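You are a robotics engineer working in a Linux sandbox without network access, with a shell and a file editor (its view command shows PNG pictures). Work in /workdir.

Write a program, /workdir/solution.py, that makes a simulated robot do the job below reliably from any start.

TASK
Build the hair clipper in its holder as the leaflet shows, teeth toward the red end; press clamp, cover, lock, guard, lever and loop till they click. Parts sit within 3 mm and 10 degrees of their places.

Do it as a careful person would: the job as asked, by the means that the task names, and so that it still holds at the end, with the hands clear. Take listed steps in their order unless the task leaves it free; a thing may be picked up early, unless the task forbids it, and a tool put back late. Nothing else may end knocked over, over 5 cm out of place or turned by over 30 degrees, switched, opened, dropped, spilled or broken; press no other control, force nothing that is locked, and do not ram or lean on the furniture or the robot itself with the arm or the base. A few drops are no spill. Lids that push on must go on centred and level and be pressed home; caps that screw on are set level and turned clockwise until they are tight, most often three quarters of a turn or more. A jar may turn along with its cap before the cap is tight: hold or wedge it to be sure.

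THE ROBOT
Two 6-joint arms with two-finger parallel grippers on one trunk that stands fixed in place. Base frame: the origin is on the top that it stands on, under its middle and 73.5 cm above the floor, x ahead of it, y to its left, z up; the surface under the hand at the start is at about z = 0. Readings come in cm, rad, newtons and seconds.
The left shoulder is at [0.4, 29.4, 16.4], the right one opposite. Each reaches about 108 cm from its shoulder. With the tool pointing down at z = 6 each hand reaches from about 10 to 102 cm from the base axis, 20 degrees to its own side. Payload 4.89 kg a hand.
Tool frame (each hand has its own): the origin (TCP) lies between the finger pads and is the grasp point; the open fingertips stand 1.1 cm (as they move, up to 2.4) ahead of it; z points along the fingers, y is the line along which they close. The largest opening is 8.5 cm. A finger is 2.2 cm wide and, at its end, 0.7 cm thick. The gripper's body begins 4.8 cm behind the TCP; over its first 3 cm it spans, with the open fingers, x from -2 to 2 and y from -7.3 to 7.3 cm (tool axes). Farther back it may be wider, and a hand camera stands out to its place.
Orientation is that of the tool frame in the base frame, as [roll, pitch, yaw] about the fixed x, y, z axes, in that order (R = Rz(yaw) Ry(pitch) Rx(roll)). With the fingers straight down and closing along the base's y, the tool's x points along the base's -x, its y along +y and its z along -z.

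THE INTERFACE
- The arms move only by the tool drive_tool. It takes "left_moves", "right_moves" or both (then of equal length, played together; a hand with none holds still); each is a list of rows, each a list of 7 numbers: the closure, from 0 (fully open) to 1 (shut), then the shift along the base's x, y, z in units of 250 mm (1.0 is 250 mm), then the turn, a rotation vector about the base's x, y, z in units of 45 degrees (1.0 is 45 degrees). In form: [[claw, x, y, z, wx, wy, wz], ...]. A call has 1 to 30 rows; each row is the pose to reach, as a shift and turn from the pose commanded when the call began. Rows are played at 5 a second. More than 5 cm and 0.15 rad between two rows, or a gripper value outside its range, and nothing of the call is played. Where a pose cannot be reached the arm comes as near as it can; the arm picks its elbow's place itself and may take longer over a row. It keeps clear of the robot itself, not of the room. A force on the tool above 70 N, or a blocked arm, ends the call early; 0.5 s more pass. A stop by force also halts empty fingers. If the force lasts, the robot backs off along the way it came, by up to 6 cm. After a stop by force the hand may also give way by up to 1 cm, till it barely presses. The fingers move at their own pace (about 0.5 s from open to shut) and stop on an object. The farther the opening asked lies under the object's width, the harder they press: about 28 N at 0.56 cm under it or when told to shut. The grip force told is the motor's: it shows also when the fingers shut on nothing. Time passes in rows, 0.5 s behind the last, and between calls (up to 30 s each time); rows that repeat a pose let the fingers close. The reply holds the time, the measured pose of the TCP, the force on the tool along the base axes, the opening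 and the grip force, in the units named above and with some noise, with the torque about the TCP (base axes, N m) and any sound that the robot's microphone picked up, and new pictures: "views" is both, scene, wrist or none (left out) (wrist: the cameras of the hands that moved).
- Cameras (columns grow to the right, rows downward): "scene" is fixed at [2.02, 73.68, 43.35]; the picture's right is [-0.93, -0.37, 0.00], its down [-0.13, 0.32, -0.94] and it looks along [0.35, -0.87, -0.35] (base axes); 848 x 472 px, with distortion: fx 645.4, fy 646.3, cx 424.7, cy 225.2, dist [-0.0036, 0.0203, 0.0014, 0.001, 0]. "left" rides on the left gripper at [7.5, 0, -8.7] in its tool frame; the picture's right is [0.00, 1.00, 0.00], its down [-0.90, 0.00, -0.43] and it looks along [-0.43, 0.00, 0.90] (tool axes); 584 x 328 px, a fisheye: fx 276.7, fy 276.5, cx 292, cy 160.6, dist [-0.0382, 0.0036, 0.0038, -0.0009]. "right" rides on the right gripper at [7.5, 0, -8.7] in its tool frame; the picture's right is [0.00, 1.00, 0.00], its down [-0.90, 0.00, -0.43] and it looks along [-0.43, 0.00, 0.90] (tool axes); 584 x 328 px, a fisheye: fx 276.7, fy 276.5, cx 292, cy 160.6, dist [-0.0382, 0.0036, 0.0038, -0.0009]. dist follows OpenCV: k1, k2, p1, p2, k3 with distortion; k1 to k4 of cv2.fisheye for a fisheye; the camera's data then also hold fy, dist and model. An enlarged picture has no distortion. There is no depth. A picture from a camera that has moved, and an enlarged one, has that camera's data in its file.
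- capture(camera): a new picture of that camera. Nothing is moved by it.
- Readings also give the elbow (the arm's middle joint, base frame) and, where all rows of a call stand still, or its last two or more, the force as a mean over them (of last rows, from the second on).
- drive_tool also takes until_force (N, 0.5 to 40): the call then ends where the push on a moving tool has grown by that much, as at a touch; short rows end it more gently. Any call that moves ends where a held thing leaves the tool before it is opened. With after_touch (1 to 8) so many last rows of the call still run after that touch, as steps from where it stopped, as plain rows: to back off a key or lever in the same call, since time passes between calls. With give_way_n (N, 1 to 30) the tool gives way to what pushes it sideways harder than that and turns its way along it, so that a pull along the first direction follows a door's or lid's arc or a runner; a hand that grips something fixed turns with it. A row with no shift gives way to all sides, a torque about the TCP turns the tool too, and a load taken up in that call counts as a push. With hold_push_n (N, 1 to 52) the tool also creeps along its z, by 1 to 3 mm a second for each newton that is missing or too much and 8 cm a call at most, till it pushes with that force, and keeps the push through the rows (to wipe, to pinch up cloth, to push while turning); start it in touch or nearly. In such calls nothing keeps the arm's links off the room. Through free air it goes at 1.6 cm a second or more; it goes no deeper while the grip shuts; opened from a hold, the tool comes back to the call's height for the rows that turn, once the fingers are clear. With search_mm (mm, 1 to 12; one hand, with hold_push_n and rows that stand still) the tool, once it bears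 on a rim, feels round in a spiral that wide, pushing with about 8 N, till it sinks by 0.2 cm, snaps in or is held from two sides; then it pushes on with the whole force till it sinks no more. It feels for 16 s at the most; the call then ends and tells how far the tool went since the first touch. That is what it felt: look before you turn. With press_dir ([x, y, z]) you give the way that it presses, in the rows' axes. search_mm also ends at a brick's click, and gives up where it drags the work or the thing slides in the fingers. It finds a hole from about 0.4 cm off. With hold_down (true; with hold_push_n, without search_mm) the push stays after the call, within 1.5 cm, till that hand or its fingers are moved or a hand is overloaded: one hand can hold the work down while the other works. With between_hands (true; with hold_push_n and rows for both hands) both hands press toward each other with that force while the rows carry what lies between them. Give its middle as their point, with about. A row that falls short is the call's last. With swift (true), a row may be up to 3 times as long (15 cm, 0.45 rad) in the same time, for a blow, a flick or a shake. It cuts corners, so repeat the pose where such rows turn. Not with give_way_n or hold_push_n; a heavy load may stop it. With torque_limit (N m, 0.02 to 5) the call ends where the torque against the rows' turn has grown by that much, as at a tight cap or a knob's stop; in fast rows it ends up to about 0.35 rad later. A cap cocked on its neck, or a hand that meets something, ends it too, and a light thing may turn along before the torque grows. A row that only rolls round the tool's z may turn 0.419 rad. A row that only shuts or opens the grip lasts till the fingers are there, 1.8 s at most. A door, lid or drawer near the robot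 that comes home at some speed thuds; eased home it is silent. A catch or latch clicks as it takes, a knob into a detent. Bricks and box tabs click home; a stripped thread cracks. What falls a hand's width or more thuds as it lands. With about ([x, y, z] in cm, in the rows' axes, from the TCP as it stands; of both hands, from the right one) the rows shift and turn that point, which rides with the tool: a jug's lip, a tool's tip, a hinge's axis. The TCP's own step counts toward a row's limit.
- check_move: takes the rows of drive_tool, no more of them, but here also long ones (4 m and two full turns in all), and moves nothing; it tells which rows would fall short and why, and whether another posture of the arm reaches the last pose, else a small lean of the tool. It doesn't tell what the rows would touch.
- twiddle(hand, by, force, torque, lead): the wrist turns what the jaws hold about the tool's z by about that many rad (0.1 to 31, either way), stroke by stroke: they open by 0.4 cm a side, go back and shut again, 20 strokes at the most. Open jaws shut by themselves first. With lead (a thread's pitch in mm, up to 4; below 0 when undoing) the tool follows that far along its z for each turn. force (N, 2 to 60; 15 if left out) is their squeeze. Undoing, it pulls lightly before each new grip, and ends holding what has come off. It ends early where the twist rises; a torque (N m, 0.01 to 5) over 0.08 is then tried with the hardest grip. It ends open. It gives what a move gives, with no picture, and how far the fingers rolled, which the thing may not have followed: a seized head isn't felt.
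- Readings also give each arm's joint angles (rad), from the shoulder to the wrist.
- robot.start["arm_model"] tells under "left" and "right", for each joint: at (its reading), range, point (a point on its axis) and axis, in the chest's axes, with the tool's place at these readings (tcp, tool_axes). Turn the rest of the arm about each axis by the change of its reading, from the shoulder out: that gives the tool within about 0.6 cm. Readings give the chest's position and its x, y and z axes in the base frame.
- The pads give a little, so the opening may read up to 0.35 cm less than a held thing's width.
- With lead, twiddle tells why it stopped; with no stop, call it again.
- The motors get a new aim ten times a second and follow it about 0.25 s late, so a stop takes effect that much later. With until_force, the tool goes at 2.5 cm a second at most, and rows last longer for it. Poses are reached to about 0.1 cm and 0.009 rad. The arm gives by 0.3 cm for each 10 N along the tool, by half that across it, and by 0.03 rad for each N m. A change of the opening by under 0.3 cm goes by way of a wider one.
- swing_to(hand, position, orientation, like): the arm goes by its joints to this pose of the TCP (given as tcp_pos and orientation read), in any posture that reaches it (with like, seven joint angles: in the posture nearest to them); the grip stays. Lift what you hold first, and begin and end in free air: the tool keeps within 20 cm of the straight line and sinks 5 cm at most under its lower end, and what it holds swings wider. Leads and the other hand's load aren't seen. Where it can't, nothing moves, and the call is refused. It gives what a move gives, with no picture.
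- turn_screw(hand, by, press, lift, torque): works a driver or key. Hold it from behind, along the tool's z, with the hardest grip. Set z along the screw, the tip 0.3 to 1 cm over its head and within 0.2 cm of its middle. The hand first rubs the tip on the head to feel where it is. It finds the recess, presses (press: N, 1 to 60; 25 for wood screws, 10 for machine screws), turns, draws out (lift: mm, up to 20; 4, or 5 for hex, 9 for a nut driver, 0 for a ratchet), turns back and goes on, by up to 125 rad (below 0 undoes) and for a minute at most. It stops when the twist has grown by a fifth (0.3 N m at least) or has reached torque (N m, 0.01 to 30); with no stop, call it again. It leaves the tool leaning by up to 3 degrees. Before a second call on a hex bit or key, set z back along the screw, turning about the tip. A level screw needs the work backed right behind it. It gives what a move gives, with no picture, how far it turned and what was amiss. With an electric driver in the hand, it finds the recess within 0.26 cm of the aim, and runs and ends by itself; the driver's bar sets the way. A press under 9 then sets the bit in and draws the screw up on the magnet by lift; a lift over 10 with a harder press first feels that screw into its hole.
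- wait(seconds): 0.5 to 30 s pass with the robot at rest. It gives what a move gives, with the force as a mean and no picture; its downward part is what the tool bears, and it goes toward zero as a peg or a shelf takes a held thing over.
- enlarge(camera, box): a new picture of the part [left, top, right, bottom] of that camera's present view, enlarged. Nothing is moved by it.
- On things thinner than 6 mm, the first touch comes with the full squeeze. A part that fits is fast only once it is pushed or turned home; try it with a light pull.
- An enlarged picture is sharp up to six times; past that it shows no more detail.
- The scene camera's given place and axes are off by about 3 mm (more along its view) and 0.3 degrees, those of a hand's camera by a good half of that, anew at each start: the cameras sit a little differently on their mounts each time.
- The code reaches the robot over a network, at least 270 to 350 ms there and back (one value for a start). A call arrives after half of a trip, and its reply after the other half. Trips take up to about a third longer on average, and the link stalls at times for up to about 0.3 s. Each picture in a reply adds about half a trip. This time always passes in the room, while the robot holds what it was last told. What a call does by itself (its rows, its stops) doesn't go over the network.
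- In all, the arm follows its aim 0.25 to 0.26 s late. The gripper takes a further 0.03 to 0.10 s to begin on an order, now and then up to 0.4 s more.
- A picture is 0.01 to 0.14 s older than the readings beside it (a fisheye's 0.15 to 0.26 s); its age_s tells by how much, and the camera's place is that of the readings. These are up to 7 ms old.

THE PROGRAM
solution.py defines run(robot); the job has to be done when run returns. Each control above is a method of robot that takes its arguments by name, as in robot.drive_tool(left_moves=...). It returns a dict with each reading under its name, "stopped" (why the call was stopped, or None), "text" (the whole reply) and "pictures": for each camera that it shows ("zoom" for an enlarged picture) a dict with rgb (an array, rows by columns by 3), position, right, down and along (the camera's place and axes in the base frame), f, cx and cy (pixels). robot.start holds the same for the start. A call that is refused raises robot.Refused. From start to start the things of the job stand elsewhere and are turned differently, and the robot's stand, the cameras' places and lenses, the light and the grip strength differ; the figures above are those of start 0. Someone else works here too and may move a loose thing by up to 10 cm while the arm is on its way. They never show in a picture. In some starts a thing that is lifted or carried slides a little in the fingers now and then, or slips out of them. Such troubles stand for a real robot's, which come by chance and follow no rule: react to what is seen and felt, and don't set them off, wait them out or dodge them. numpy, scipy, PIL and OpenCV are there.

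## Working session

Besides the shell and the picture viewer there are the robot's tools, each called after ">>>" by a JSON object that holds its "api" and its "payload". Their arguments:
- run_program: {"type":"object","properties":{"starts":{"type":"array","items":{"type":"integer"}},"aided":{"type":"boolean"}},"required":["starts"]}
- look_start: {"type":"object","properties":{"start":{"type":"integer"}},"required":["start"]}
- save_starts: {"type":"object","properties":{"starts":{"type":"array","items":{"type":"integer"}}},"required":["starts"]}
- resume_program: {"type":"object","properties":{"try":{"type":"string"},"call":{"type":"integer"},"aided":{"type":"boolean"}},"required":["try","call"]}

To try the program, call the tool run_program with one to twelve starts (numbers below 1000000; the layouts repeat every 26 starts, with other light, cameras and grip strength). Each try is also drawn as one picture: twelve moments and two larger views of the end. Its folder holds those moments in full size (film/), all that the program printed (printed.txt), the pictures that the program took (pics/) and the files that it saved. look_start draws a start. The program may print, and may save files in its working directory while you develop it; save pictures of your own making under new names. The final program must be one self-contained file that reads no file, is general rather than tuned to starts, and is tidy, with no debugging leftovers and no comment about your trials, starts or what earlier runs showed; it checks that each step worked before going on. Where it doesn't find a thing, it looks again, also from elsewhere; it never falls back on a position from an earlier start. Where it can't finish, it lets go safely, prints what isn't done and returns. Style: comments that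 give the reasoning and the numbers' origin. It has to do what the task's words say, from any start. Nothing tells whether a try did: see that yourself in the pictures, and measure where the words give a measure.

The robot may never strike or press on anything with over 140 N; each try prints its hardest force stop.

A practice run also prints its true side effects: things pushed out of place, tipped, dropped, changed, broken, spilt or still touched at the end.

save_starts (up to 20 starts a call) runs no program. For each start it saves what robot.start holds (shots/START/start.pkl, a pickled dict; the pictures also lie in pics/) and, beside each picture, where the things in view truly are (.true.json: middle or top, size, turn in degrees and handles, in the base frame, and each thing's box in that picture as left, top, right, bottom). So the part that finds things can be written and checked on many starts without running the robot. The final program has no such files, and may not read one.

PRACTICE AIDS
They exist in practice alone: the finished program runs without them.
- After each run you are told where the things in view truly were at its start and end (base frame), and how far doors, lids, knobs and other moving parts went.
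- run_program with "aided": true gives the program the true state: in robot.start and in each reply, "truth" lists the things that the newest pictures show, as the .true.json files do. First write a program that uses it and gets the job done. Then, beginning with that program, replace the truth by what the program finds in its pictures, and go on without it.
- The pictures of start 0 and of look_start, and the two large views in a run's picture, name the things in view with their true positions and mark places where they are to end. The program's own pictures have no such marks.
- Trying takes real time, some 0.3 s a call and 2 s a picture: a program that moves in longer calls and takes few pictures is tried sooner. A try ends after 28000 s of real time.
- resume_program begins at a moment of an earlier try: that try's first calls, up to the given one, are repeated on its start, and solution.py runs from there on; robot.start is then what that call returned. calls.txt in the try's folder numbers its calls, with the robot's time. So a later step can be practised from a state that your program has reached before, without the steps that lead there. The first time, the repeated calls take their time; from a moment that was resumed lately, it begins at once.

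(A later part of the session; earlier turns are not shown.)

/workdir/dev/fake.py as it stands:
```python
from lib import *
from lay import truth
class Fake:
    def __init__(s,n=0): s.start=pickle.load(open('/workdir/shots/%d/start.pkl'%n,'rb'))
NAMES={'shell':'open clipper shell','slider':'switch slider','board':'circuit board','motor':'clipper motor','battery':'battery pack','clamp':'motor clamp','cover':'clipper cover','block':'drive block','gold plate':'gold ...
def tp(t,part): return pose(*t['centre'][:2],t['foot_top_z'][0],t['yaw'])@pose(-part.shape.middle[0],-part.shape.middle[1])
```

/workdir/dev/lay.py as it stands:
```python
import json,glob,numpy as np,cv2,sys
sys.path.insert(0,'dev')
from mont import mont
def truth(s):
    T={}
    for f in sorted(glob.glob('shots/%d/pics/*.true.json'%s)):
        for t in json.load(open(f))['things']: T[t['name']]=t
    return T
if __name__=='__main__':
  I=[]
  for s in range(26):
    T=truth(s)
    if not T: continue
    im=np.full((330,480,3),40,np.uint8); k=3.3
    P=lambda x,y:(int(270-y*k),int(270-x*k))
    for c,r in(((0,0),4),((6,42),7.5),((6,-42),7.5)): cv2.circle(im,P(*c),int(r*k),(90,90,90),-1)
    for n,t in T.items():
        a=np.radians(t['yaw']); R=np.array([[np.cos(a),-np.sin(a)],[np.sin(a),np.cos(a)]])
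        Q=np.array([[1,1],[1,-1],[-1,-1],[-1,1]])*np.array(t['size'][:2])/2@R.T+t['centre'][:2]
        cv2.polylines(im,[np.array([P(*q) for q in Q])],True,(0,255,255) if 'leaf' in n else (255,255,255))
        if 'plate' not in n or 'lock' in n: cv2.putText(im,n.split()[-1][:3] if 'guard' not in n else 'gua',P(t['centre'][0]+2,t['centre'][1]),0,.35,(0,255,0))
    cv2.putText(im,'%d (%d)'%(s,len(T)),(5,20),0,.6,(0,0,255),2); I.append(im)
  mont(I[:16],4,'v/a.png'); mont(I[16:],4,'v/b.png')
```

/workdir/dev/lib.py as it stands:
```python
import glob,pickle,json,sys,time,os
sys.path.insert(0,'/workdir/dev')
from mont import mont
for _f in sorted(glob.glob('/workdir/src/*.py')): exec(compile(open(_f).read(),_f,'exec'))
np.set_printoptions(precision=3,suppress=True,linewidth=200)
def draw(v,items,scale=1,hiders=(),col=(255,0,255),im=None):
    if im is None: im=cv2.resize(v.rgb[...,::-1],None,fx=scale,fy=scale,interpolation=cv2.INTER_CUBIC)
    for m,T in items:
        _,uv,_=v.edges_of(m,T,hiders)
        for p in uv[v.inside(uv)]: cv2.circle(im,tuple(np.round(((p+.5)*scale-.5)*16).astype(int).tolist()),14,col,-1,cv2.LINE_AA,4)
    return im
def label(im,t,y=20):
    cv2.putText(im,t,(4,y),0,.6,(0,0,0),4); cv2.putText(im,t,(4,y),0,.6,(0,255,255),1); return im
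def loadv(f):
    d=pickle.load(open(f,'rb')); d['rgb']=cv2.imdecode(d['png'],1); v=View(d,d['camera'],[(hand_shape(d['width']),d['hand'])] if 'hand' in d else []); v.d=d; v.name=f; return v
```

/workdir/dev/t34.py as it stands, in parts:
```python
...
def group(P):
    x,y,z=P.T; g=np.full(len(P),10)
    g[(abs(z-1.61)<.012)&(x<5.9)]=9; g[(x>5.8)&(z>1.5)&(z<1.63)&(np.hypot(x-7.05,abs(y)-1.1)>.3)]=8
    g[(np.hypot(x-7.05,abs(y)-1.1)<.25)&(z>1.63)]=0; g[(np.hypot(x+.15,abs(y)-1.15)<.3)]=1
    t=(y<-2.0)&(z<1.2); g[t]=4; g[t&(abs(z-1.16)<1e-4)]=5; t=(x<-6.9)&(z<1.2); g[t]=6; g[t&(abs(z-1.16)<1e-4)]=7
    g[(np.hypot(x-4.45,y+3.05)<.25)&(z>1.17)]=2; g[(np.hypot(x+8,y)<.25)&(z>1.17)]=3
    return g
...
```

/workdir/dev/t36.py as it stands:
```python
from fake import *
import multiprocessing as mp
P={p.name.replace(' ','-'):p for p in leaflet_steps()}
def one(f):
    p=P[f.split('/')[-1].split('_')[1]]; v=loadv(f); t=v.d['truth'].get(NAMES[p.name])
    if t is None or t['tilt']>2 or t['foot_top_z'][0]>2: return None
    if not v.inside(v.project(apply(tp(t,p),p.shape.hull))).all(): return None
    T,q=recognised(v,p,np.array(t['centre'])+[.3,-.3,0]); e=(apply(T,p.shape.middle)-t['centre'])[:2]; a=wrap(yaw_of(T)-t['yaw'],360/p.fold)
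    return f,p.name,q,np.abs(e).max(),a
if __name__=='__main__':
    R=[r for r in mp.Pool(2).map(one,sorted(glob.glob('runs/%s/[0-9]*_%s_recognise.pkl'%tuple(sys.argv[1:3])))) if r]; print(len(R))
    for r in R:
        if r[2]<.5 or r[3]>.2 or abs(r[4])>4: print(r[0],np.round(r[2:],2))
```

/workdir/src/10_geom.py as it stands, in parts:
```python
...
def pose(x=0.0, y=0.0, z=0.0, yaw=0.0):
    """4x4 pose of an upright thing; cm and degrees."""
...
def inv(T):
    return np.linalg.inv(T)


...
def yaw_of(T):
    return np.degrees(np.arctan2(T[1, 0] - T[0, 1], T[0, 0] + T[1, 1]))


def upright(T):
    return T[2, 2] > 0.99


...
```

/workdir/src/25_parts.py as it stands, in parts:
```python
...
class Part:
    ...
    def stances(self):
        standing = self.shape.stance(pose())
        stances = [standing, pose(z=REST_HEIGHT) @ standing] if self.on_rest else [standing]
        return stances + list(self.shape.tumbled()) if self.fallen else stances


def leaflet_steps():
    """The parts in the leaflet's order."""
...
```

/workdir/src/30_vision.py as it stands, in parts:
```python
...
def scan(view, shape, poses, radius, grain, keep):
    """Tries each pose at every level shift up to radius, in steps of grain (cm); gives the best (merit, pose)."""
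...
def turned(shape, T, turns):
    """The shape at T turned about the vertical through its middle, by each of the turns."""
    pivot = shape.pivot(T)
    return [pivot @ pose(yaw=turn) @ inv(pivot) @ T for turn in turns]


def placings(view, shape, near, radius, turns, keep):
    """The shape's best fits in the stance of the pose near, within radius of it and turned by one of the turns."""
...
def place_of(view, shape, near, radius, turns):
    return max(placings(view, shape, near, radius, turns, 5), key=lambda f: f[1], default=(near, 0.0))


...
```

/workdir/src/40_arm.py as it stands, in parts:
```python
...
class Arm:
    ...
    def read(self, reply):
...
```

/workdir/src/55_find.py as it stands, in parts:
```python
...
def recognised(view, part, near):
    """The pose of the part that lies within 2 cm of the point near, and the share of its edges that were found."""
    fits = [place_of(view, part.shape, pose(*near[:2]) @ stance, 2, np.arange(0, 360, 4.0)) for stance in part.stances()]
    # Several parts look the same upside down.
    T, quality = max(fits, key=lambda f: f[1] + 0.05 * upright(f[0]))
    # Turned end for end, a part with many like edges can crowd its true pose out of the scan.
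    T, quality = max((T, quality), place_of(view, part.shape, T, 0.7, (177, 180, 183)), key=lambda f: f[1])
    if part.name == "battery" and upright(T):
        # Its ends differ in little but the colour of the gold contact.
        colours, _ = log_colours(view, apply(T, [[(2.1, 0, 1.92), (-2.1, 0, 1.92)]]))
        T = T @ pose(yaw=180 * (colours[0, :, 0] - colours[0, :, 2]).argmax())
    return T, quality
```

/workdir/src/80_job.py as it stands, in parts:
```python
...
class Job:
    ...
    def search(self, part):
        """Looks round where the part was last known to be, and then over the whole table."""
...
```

View /workdir/v/a.png

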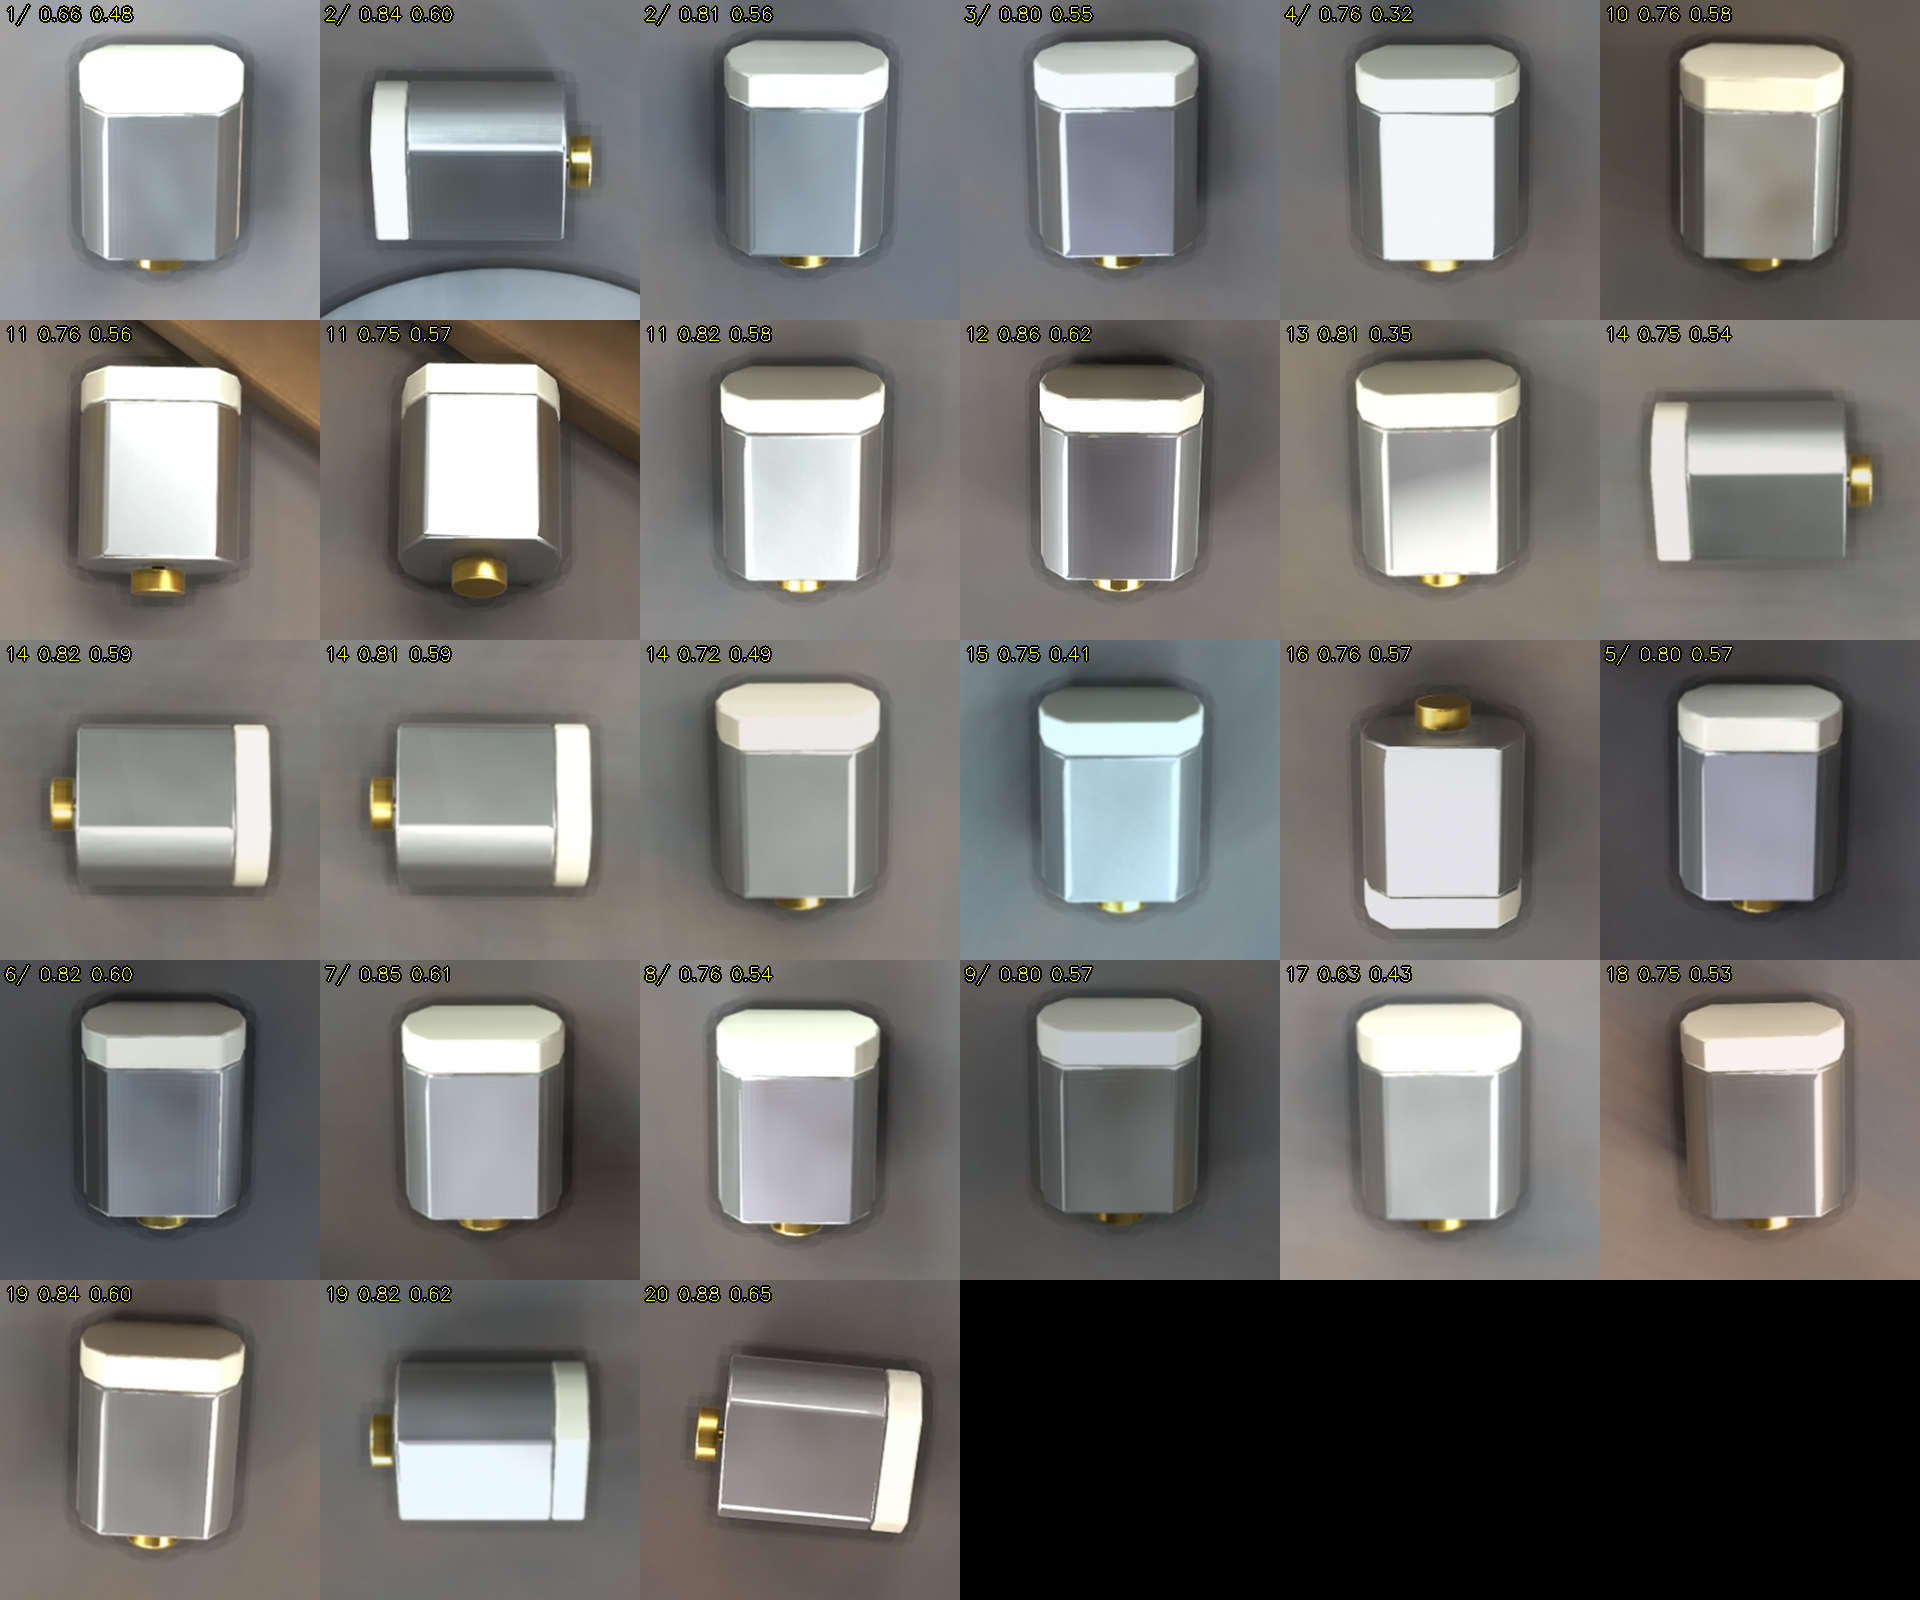

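```bash
cd /workdir && cat > dev/t38.py <<'E'
from fake import *
P={p.name.replace(' ','-'):p for p in leaflet_steps()}; p=P['motor']
v=loadv('runs/019_start11/040_motor_recognise.pkl'); t=v.d['truth'][NAMES[p.name]]; T0=tp(t,p); near=np.array(t['centre'])+[.3,-.3,0]
def show(L):
    for T,q in L: print('  ',(inv(T0)@T)[:2,3].round(2),round(yaw_of(inv(T0)@T),1),round(q,2))
st=pose(*near[:2])@p.stances()[0]
print('scan'); show([(T,m) for m,T in scan(v,p.shape,turned(p.shape,st,np.arange(0,360,4.)),2,.07,12)])
L=placings(v,p.shape,st,2,np.arange(0,360,4.),5); print('fits'); show(L); T=max(L,key=lambda f:f[1])[0]
print('twin'); show([(T,m) for m,T in scan(v,p.shape,turned(p.shape,T,(177,180,183)),.7,.07,5)]); show(placings(v,p.shape,T,.7,(177,180,183),5))
print('truth'); show([(T,m) for m,T in scan(v,p.shape,turned(p.shape,T0,(-3,0,3)),.7,.07,5)]); show(placings(v,p.shape,T0,.7,(-3,0,3),5))
E
python3 dev/t38.py
```

```text
scan
   [ 0.29 -0.08] -91.0 0.64
   [ 0.28 -0.48] 89.0 0.61
   [ 0.19 -0.15] -83.0 0.59
   [ 0.28 -0.06] 93.0 0.58
   [ 0.08 -0.21] 1.0 0.58
   [0.08 0.01] -3.0 0.55
   [ 0.33 -0.06] 85.0 0.54
   [0.07 0.12] 5.0 0.53
   [ 0.16 -0.13] 97.0 0.53
   [-0.21 -0.02] -91.0 0.52
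   [0.26 0.34] -87.0 0.51
   [-0.22 -0.49] 89.0 0.5
fits
   [ 0.2 -0.1] -89.5 0.48
   [ 0.2  -0.58] 90.5 0.4
   [ 0.2 -0.1] -89.4 0.48
   [ 0.11 -0.21] 1.3 0.5
   [ 0.2  -0.01] 90.3 0.38
twin
   [ 0.08 -0.21] -178.7 0.52
   [0.07 0.15] -175.7 0.49
   [ 0.65 -0.27] -178.7 0.44
   [0.07 0.27] 178.3 0.42
   [ 0.11 -0.19] -179.4 0.38
   [ 0.1  -0.01] -179.4 0.53
   [ 0.1  -0.02] 180.0 0.56
   [ 0.6  -0.26] -177.8 0.31
   [0.1  0.23] 178.8 0.31
truth
   [0.07 0.  ] 0.0 0.59
   [ 0.08 -0.22] 3.0 0.56
   [0.07 0.29] -3.0 0.49
   [ 0.71 -0.27] 0.0 0.38
   [-0.35 -0.23] 3.0 0.35
   [ 0.1  -0.01] 0.2 0.76
   [ 0.1  -0.22] 1.2 0.5
   [0.1  0.23] -0.9 0.42
   [ 0.61 -0.25] 2.2 0.23
```

```bash
cd /workdir && python3 - <<'E'
def sub(f,a,b):
    s=open(f).read(); assert s.count(a)==1,(f,a,s.count(a)); open(f,'w').write(s.replace(a,b))
sub('src/55_find.py','''    T, quality = max(fits, key=lambda f: f[1] + 0.05 * upright(f[0]))
    # Turned end for end, a part with many like edges can crowd its true pose out of the scan.
    T, quality = max((T, quality), place_of(view, part.shape, T, 0.7, (177, 180, 183)), key=lambda f: f[1])
''','''    best = max(fits, key=lambda f: f[1] + 0.05 * upright(f[0]))
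    # Look-alikes can crowd the true pose out of a scan, so each quarter turn gets a chance of its own.
    fits = [place_of(view, part.shape, best[0], 0.7, (turn - 3, turn, turn + 3)) for turn in (0, 90, 180, 270)]
    T, quality = max(best, *fits, key=lambda f: f[1])
''')
E
time python3 dev/t36.py '0[12][379]_start*' '*' | grep -v 023_start17/1.._lever
```

```text
325
real	3m15.315s
user	5m47.350s
sys	0m3.059s
```

```bash
cd /workdir && grep -n -i "left the tool\|thud\|slip" runs/01[6-9]_*/log.txt runs/02*/log.txt | cut -c1-260; grep -c "== " runs/01[79]_*/log.txt runs/023*/log.txt | tr '\n' ' '; grep -h "in fingers" runs/01[79]_*/log.txt runs/023*/log.txt | python3 -c "
import sys,re
for l in sys.stdin:
    m=re.search(r'\[(.*?)\]',l)
    if m and max(abs(float(x)) for x in m.group(1).split())>.08: print(l.strip())"
```

```text
runs/017_start2/log.txt:47:      [344 162] stopped in row 11 (left hand): the held thing left the tool [0.8, -0.2, 0.3] 1.81
runs/019_start12/log.txt:119:      [666 360] stopped in row 12 (left hand): the held thing left the tool [0.0, -0.2, 0.1] 2.62
runs/019_start16/log.txt:27:      [248 94] stopped in row 2 (left hand): the held thing left the tool [0.5, -0.5, -0.1] 2.58
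runs/022_start5/log.txt:12:      [314 149] stopped in row 2 (left hand): the held thing left the tool [-2.4, 0.3, 5.7] 2.43
runs/022_start5/log.txt:13:  STOPPED at [40.8  9.1  2.6] goals [[40.7, 9.1, 2.6]] a part slipped out of the left hand
runs/022_start5/log.txt:14:    a part slipped out of the left hand
runs/022_start5/log.txt:22:      [375 188] stopped in row 2 (left hand): the held thing left the tool [0.1, 0.1, -0.3] 3.13
runs/022_start5/log.txt:23:  STOPPED at [ 34.8 -14.6   2.8] goals [[35.0, -14.6, 2.9]] a part slipped out of the left hand
runs/022_start5/log.txt:24:    a part slipped out of the left hand
runs/023_start19/log.txt:7:      [174 50] stopped in row 8 (left hand): the held thing left the tool [0.0, 0.0, -0.2] 3.66
runs/023_start19/log.txt:8:  STOPPED at [37.6 22.2 11.2] goals [[37.7, 23.0, 11.2], [35.0, 0.5, 11.2], [35.0, 0.5, 8.1]] a part slipped out of the left hand
runs/023_start19/log.txt:38:      [328 144] stopped in row 7 (left hand): the held thing left the tool [-1.2, 0.3, -0.5] 1.6
runs/023_start19/log.txt:39:  STOPPED at [25.4 18.4 12.1] goals [[25.2, 19.0, 12.0], [35.0, -2.0, 12.0], [35.0, -2.0, 9.0]] a part slipped out of the left hand
runs/017_start1/log.txt:14 runs/017_start2/log.txt:5 runs/017_start3/log.txt:14 runs/017_start4/log.txt:14 runs/019_start10/log.txt:6 runs/019_start11/log.txt:12 runs/019_start12/log.txt:11 runs/019_start13/log.txt:14 runs/019_start14/log.txt:14 runs/019_start15/log.txt:14 runs/019_start16/log.txt:14 runs/019_start5/log.txt:10 runs/019_start6/log.txt:7 runs/019_start7/log.txt:11 runs/019_start8/log.txt:14 runs/019_start9/log.txt:14 runs/023_start17/log.txt:13 runs/023_start18/log.txt:14 runs/023_start19/log.txt:14 runs/023_start20/log.txt:14 in fingers [ 0.12  0.05 -0.18  0.   -0.03 -0.01] q 0.83 w 3.42
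in fingers [ 0.22 -0.    0.03  0.    0.   -0.  ] q 0.70 w 5.28
in fingers [-0.1  -0.01  0.09 -0.   -0.01 -0.  ] q 0.75 w 2.01
in fingers [ 0.1  -0.03  0.01 -0.   -0.04  0.  ] q 0.71 w 1.22
in fingers [ 0.08  0.03 -0.14 -0.   -0.04  0.  ] q 0.74 w 3.41
in fingers [-0.03  0.01  0.13  0.01  0.01 -0.  ] q 0.63 w 5.31
in fingers [-0.1  -0.02  0.12 -0.   -0.02  0.  ] q 0.73 w 2.02
in fingers [ 0.13  0.02 -0.1   0.   -0.09 -0.  ] q 0.77 w 3.16
in fingers [-0.01 -0.07  0.09 -0.   -0.02 -0.  ] q 0.76 w 1.98
in fingers [-0.09 -0.02  0.13  0.    0.   -0.  ] q 0.63 w 3.2
in fingers [ 0.08  0.04 -0.09 -0.    0.02  0.  ] q 0.78 w 2.6
in fingers [ 0.69 -0.   -0.48  0.   -0.56 -0.  ] q 0.71 w 3.18
in fingers [ 0.09 -0.01  0.05  0.   -0.11 -0.  ] q 0.83 w 3.18
in fingers [ 0.12 -0.04 -0.12  0.   -0.03 -0.  ] q 0.90 w 3.4
in fingers [ 0.06 -0.   -0.1   0.    0.02 -0.  ] q 0.87 w 3.4
in fingers [ 0.09  0.05 -0.09 -0.    0.15  0.  ] q 0.82 w 3.4
in fingers [ 0.01  0.09  0.    0.   -0.    0.  ] q 0.86 w 3.4
in fingers [-0.07 -0.01  0.09 -0.    0.05  0.  ] q 0.80 w 2.58
in fingers [ 0.06 -0.01 -0.09  0.   -0.03 -0.  ] q 0.92 w 3.4
in fingers [ 0.18 -0.   -0.24 -0.   -0.04  0.  ] q 0.84 w 3.38
in fingers [0.17 0.03 0.04 0.   0.04 0.  ] q 0.69 w 5.28
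in fingers [ 0.25  0.01 -0.13 -0.   -0.1  -0.  ] q 0.70 w 3.15
in fingers [ 0.05  0.05 -0.1   0.   -0.02 -0.  ] q 0.91 w 3.42
in fingers [ 0.02  0.02  0.1   0.   -0.01  0.  ] q 0.74 w 1.98
in fingers [-0.04  0.    0.1   0.    0.   -0.  ] q 0.74 w 3.18
in fingers [ 0.06  0.1  -0.03  0.   -0.08 -0.  ] q 0.80 w 3.19
in fingers [-0.06  0.11  0.1  -0.    0.01  0.  ] q 0.79 w 4.55
in fingers [ 0.05  0.07 -0.13 -0.   -0.02 -0.  ] q 0.89 w 3.39
in fingers [-0.13 -0.09  0.1  -0.    0.02  0.  ] q 0.71 w 5.3
in fingers [ 0.27  0.02  0.   -0.    0.    0.01] q 0.75 w 4.0
in fingers [-0.03  0.02  0.09  0.   -0.01  0.  ] q 0.77 w 1.98
in fingers [-0.01  0.11 -0.04  0.    0.01 -0.  ] q 0.67 w 4.57
in fingers [-0.13  0.08 -0.02  0.   -0.05 -0.  ] q 0.79 w 1.2
in fingers [ 0.08  0.01 -0.13  0.   -0.01 -0.  ] q 0.88 w 3.41
in fingers [ 0.05  0.02 -0.21  0.    0.1   0.  ] q 0.70 w 2.6
in fingers [ 0.06 -0.05 -0.16  0.    0.03 -0.  ] q 0.78 w 2.59
in fingers [-0.12 -0.01 -0.    0.   -0.    0.  ] q 0.59 w 4.54
in fingers [ 0.12  0.03 -0.19  0.    0.    0.  ] q 0.87 w 3.42
in fingers [ 0.14 -0.06 -0.36  0.    0.16 -0.  ] q 0.80 w 3.42
in fingers [ 0.01  0.01 -0.07  0.   -0.26 -0.01] q 0.89 w 3.4
in fingers [ 0.01 -0.06 -0.11  0.   -0.25  0.  ] q 0.87 w 3.4
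in fingers [ 0.18 -0.01 -0.34  0.   -0.04 -0.  ] q 0.71 w 3.38
in fingers [-0.17  0.04  0.19  0.   -0.21 -0.  ] q 0.88 w 3.38
in fingers [ 0.07 -0.   -0.06 -0.   -0.26  0.  ] q 0.94 w 3.38
in fingers [ 0.    0.03 -0.05 -0.   -0.25  0.  ] q 0.91 w 3.39
in fingers [ 0.04  0.   -0.11  0.    0.01 -0.  ] q 0.70 w 4.54
in fingers [ 0.07  0.   -0.19  0.    0.01 -0.  ] q 0.79 w 2.6
in fingers [ 0.19  0.04 -0.18 -0.   -0.08 -0.  ] q 0.72 w 3.15
in fingers [ 0.21  0.01 -0.18 -0.   -0.08 -0.  ] q 0.75 w 3.15
in fingers [ 0.15 -0.01 -0.51  0.    0.01 -0.  ] q 0.90 w 3.42
in fingers [ 0.04 -0.   -0.1   0.    0.   -0.  ] q 0.75 w 4.6
in fingers [ 0.27  0.07 -0.42 -0.   -0.04  0.  ] q 0.82 w 3.39
in fingers [ 0.08  0.01 -0.13 -0.    0.01 -0.  ] q 0.63 w 5.28
in fingers [ 0.16  0.01 -0.   -0.    0.    0.01] q 0.68 w 4.01
in fingers [-0.05  0.1   0.    0.   -0.   -0.  ] q 0.79 w 2.33
in fingers [ 0.09  0.02 -0.02  0.   -0.08 -0.  ] q 0.70 w 3.14
in fingers [ 0.12 -0.   -0.11  0.   -0.02 -0.  ] q 0.93 w 3.4
in fingers [ 0.08 -0.05 -0.11 -0.   -0.05  0.  ] q 0.71 w 3.42
in fingers True [-0.11 -0.   -0.   -0.   -0.   -0.  ] q0 0.49 max 0.71 w 5.27
```

```bash
cd /workdir && dev/lg 023_start19 "" 200 | head -62; for x in "017_start2 47" "019_start12 119" "019_start16 27"; do set -- $x; echo "## $1"; sed -n "$(($2-3)),$(($2+6))p" runs/$1/log.txt | cut -c1-200; done
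```

```text
== shell t 146 call 36 cpu 60
 recognise True q [0.67 0.67 0.23] at [36.6, 24.0, 1.7] err [ 0. -0.] -0 tilt 0 est 0
 grasp ('left', False, 0, 0) w 4.57 [-0.024 0.007 -0.052 -0.002 -0.001 0.008] 650
 [174 50] the held thing left the tool [0.0, 0.0, -0.2] 3.66
 STOPPED at [37.6 22.2 11.2] goals [[37.7, 23.0, 11.2], [35.0, 0.5, 11.2], [35.0, 0.5, 8.1]] a part slipped out of the left hand
 search at [36.0, 24.4, 1.7] err [ 0. -0.] -0 tilt 0 est 0
 recognise True q [0.65 0.53 0.5 ] at [36.0, 24.4, 1.7] err [0.1 0. ] -0 tilt 0 est 0
 grasp ('left', False, 0, 0) w 4.55 [-0.061 0.005 0.008 -0.001 0.004 0.006] 629
 in fingers True [ 0. 0. 0. 0. -0. -0.] q0 0.81 max 0.81 w 4.55
 [214 66] TOUCH [0.5, -0.8, 0.8] 4.55
 lower True off [ 0.05 -0.01 -0.02] F [ 0.5 -0.8 0.8] w 4.55
 seated True [0.73 0.18 0.64 0.71 0.31 0.22] shell [-1.194 -0.023 -0.003]
 truth in seat [-0.04 0.03 -0.04] yaw 0 tilt 0 [3.0, 6.5]
== slider t 218 call 70 cpu 74
 recognise True q [0.77 0.77 0.77] at [41.1, 4.5, 0.9] err [ 0. -0.] 0 tilt 0 est 0
 grasp ('left', False, 270, 0) w 1.18 [ 0.039 -0.01 0.021 0.002 0.002 -0.001] 66
 in fingers True [-0.01 -0. -0. 0. 0. -0. ] q0 0.80 max 0.84 w 1.18
 [254 93] TOUCH [-0.1, 0.3, 1.4] 1.18
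 [257 95] TOUCH [-0.1, 0.3, 0.8] 1.18
 lower True off [-0.01 0.04 -0.01] F [-0.1 0.3 0.8] w 1.18
 seated True [0.68 0.7 0.45 0.53 0.54 0.7 ] shell [-1.23 -0.024 -0.003]
 truth in seat [-0.04 0.03 0.01] yaw -180 tilt 0 [3.4, 5.2]
== board t 262 call 99 cpu 75
 recognise True q [0.72 0.71 0.71] at [23.7, -14.6, 2.0] err [ 0. -0.1] 0 tilt 0 est 0
 grasp ('left', False, 0, 0) w 2.28 [ 0.013 -0.011 0.051 -0.006 0. -0.002] 202
 in fingers True [-0. -0. 0. -0. -0. 0.] q0 0.83 max 0.84 w 2.28
 [292 118] TOUCH [-0.4, -0.6, 0.2] 2.28
 [303 127] TOUCH [0.5, -0.6, 0.0] 2.28
 lower True off [-0.01 -0. -0.01] F [ 0.5 -0.6 0. ] w 2.28
 seated True [0.7 0.23 0.57 0.55 0.61 0.52] shell [-1.283 -0.023 -0.003]
 truth in seat [0.01 0.03 0. ] yaw 0 tilt 3 [4.4, 5.6]
== motor t 307 call 131 cpu 77
 recognise True q [0.84 0.84 0.6 ] at [25.3, 18.8, 0.9] err [-0. -0.] 0 tilt 0 est 0
 grasp ('left', False, 0, 0) w 2.29 [-0.009 -0.002 0.047 -0. -0.002 -0.009] 129
 [328 144] the held thing left the tool [-1.2, 0.3, -0.5] 1.6
 STOPPED at [25.4 18.4 12.1] goals [[25.2, 19.0, 12.0], [35.0, -2.0, 12.0], [35.0, -2.0, 9.0]] a part slipped out of the left hand
 search at [25.1, 19.0, 0.9] err [-0.2 -0.1] 0 tilt 0 est 81
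 recognise True q [0.82 0.82 0.82] at [25.1, 19.0, 0.9] err [ 0. -0.] 1 tilt 0 est 0
 grasp ('right', False, 0, 0) w 2.29 [-0.027 -0.001 -0.013 -0.002 -0.005 -0.004] 128
 in fingers True [-0.01 -0. 0. 0. -0. 0. ] q0 0.84 max 0.84 w 2.29
 [375 166] TOUCH [-0.5, 1.2, 0.3] 2.29
 [379 169] TOUCH [0.4, -0.7, 0.6] 2.29
 [386 170] went: [-0.02, -0.18, 0.1] SANK [0.0, 0.9, 3.9] 2.29
 lower True off [0.2 0. 0.13] F [-1.08 -0.02 6.48] w 2.29
 seated True [0.73 0.35 0.63 0.64 0.59 0.57] shell [-1.221 0.059 0.001]
 truth in seat [ 0.05 -0.05 0.02] yaw 0 tilt 0 [3.4, 5.2]
== battery t 390 call 174 cpu 84
 recognise True q [0.71 0.71 0.67] at [12.1, 28.8, 1.0] err [-0. 0.1] 0 tilt 0 est 0
 grasp ('right', False, 180, -15) w 2.61 [-0.063 -0.001 -0.009 -0.003 -0. 0.003] 126
 [421 188] TOUCH [-0.2, -0.9, 0.9] 2.61
 moved aside [13.3 23.3 3.3] lean 15
 recognise True q [0.72 0.62 0.48] at [14.0, 23.9, 1.0] err [-0. -0.] 1 tilt 0 est 0
 grasp ('right', False, 0, 0) w 2.61 [-0.005 -0.034 -0.04 0.004 -0.002 -0.009] 100
 in fingers True [ 0. 0. 0. 0. -0. -0.] q0 0.88 max 0.91 w 2.61
 [466 211] TOUCH [0.2, 0.1, 1.3] 2.61
 [470 213] TOUCH [-0.1, 0.7, 0.5] 2.61
 lower True off [-0.01 0.03 0.18] F [-0.1 0.7 0.5] w 2.61
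 seated True [0.79 0.48 0.61 0.62 0.63 0.6 ] shell [-1.24 0.039 0.005]
 truth in seat [-0.03 0.08 0.06] yaw -1 tilt 0 [3.4, 5.3]
== clamp t 474 call 217 cpu 86
 recognise True q [0.82 0.82 0.81] at [46.6, 5.1, 0.8] err [0. 0.] 1 tilt 0 est 0
 grasp ('right', False, 0, 0) w 3.17 [ 0.031 0.003 0.063 -0.007 0.002 0.004] 112
## 017_start2
  search at [41.1, -3.7, 1.0] err [-0.1 -0.1] 0 tilt 0
  recognise True q [0.77 0.41 0.36] at [41.1, -3.7, 1.0] err [ 0. -0.] 0 tilt 0
  grasp ('left', False, 0, 0) w 2.61 [-0.031 -0.014  0.069 -0.004 -0.003  0.   ]
      [344 162] stopped in row 11 (left hand): the held thing left the tool [0.8, -0.2, 0.3] 1.81
  search at [36.9, 0.8, 1.3] err [ 0.9 -0.1] -179 tilt 90
  recognise True q [0.43 0.4  0.33] at [36.9, 0.8, 1.3] err [ 0.2 -0.1] 180 tilt 90
  grasp ('right', True, 0, 0) w 4.83 [-0.013  0.068 -0.007 -0.004 -0.001  0.   ]
      [420 188] stopped in row 10 (right hand): TOUCH [0.3, 0.6, -0.1] 4.83
  moved aside [32.    15.005]
  recognise False q [0.28 0.23 0.23] truth [31.8, 15.0, 1.3] yaw 89.0 tilt 90
## 019_start12
      [659 358] stopped in row 5 (left hand): TOUCH [0.5, -1.3, 2.4] 3.4
      [662 359] stopped in row 7 (left hand): TOUCH [0.5, -0.8, 0.8] 3.4
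  lower False off [-0.   -0.03 -0.04] F [ 0.5 -0.8  0.8] w 3.4
      [666 360] stopped in row 12 (left hand): the held thing left the tool [0.0, -0.2, 0.1] 2.62
  STOPPED at [ 34.8 -14.9   3.9] goals [[34.9, -4.8, 11.2], [35.0, -13.8, 11.2], [34.9, -14.9, 3.9]] e tool; the commanded pose is now the measured one
  search at [34.2, -14.4, 0.9] err [0.1 0.1] 0 tilt 12
  recognise True q [0.61 0.61 0.54] at [34.2, -14.4, 0.9] err [-0.1  0.1] 5 tilt 12
  grasp ('left', False, 0, 0) w 3.63 [ 0.008  0.037 -0.108  0.007 -0.003 -0.006]
  in fingers None q 0.32 w 3.52
      [707 382] stopped in row 2 (left hand): TOUCH [0.8, -0.9, 0.9] 3.52
## 019_start16
  truth in seat [-0.02 -0.12  0.01] yaw 180 tilt 0 [3.4, 5.2]
== board t 236 call 86 cpu 51
  recognise True q [0.82 0.31 0.28] at [29.9, -17.9, 2.0] err [ 0.1 -0.1] 0 tilt 0
      [248 94] stopped in row 2 (left hand): the held thing left the tool [0.5, -0.5, -0.1] 2.58
  grasp ('left', False, 0, 0) w 4.35 None
  recognise True q [0.83 0.31 0.28] at [29.9, -18.0, 2.0] err [ 0.1 -0. ] -0 tilt 0
  grasp ('left', False, 0, 0) w 4.41 None
  recognise True q [0.83 0.31 0.31] at [29.9, -17.9, 2.0] err [ 0.1 -0.1] 0 tilt 0
  grasp ('left', False, 0, 0) w 3.18 [ 0.029  0.023  0.002  0.002  0.002 -0.01 ]
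  in fingers [-0.04  0.    0.1   0.    0.   -0.  ] q 0.74 w 3.18
```

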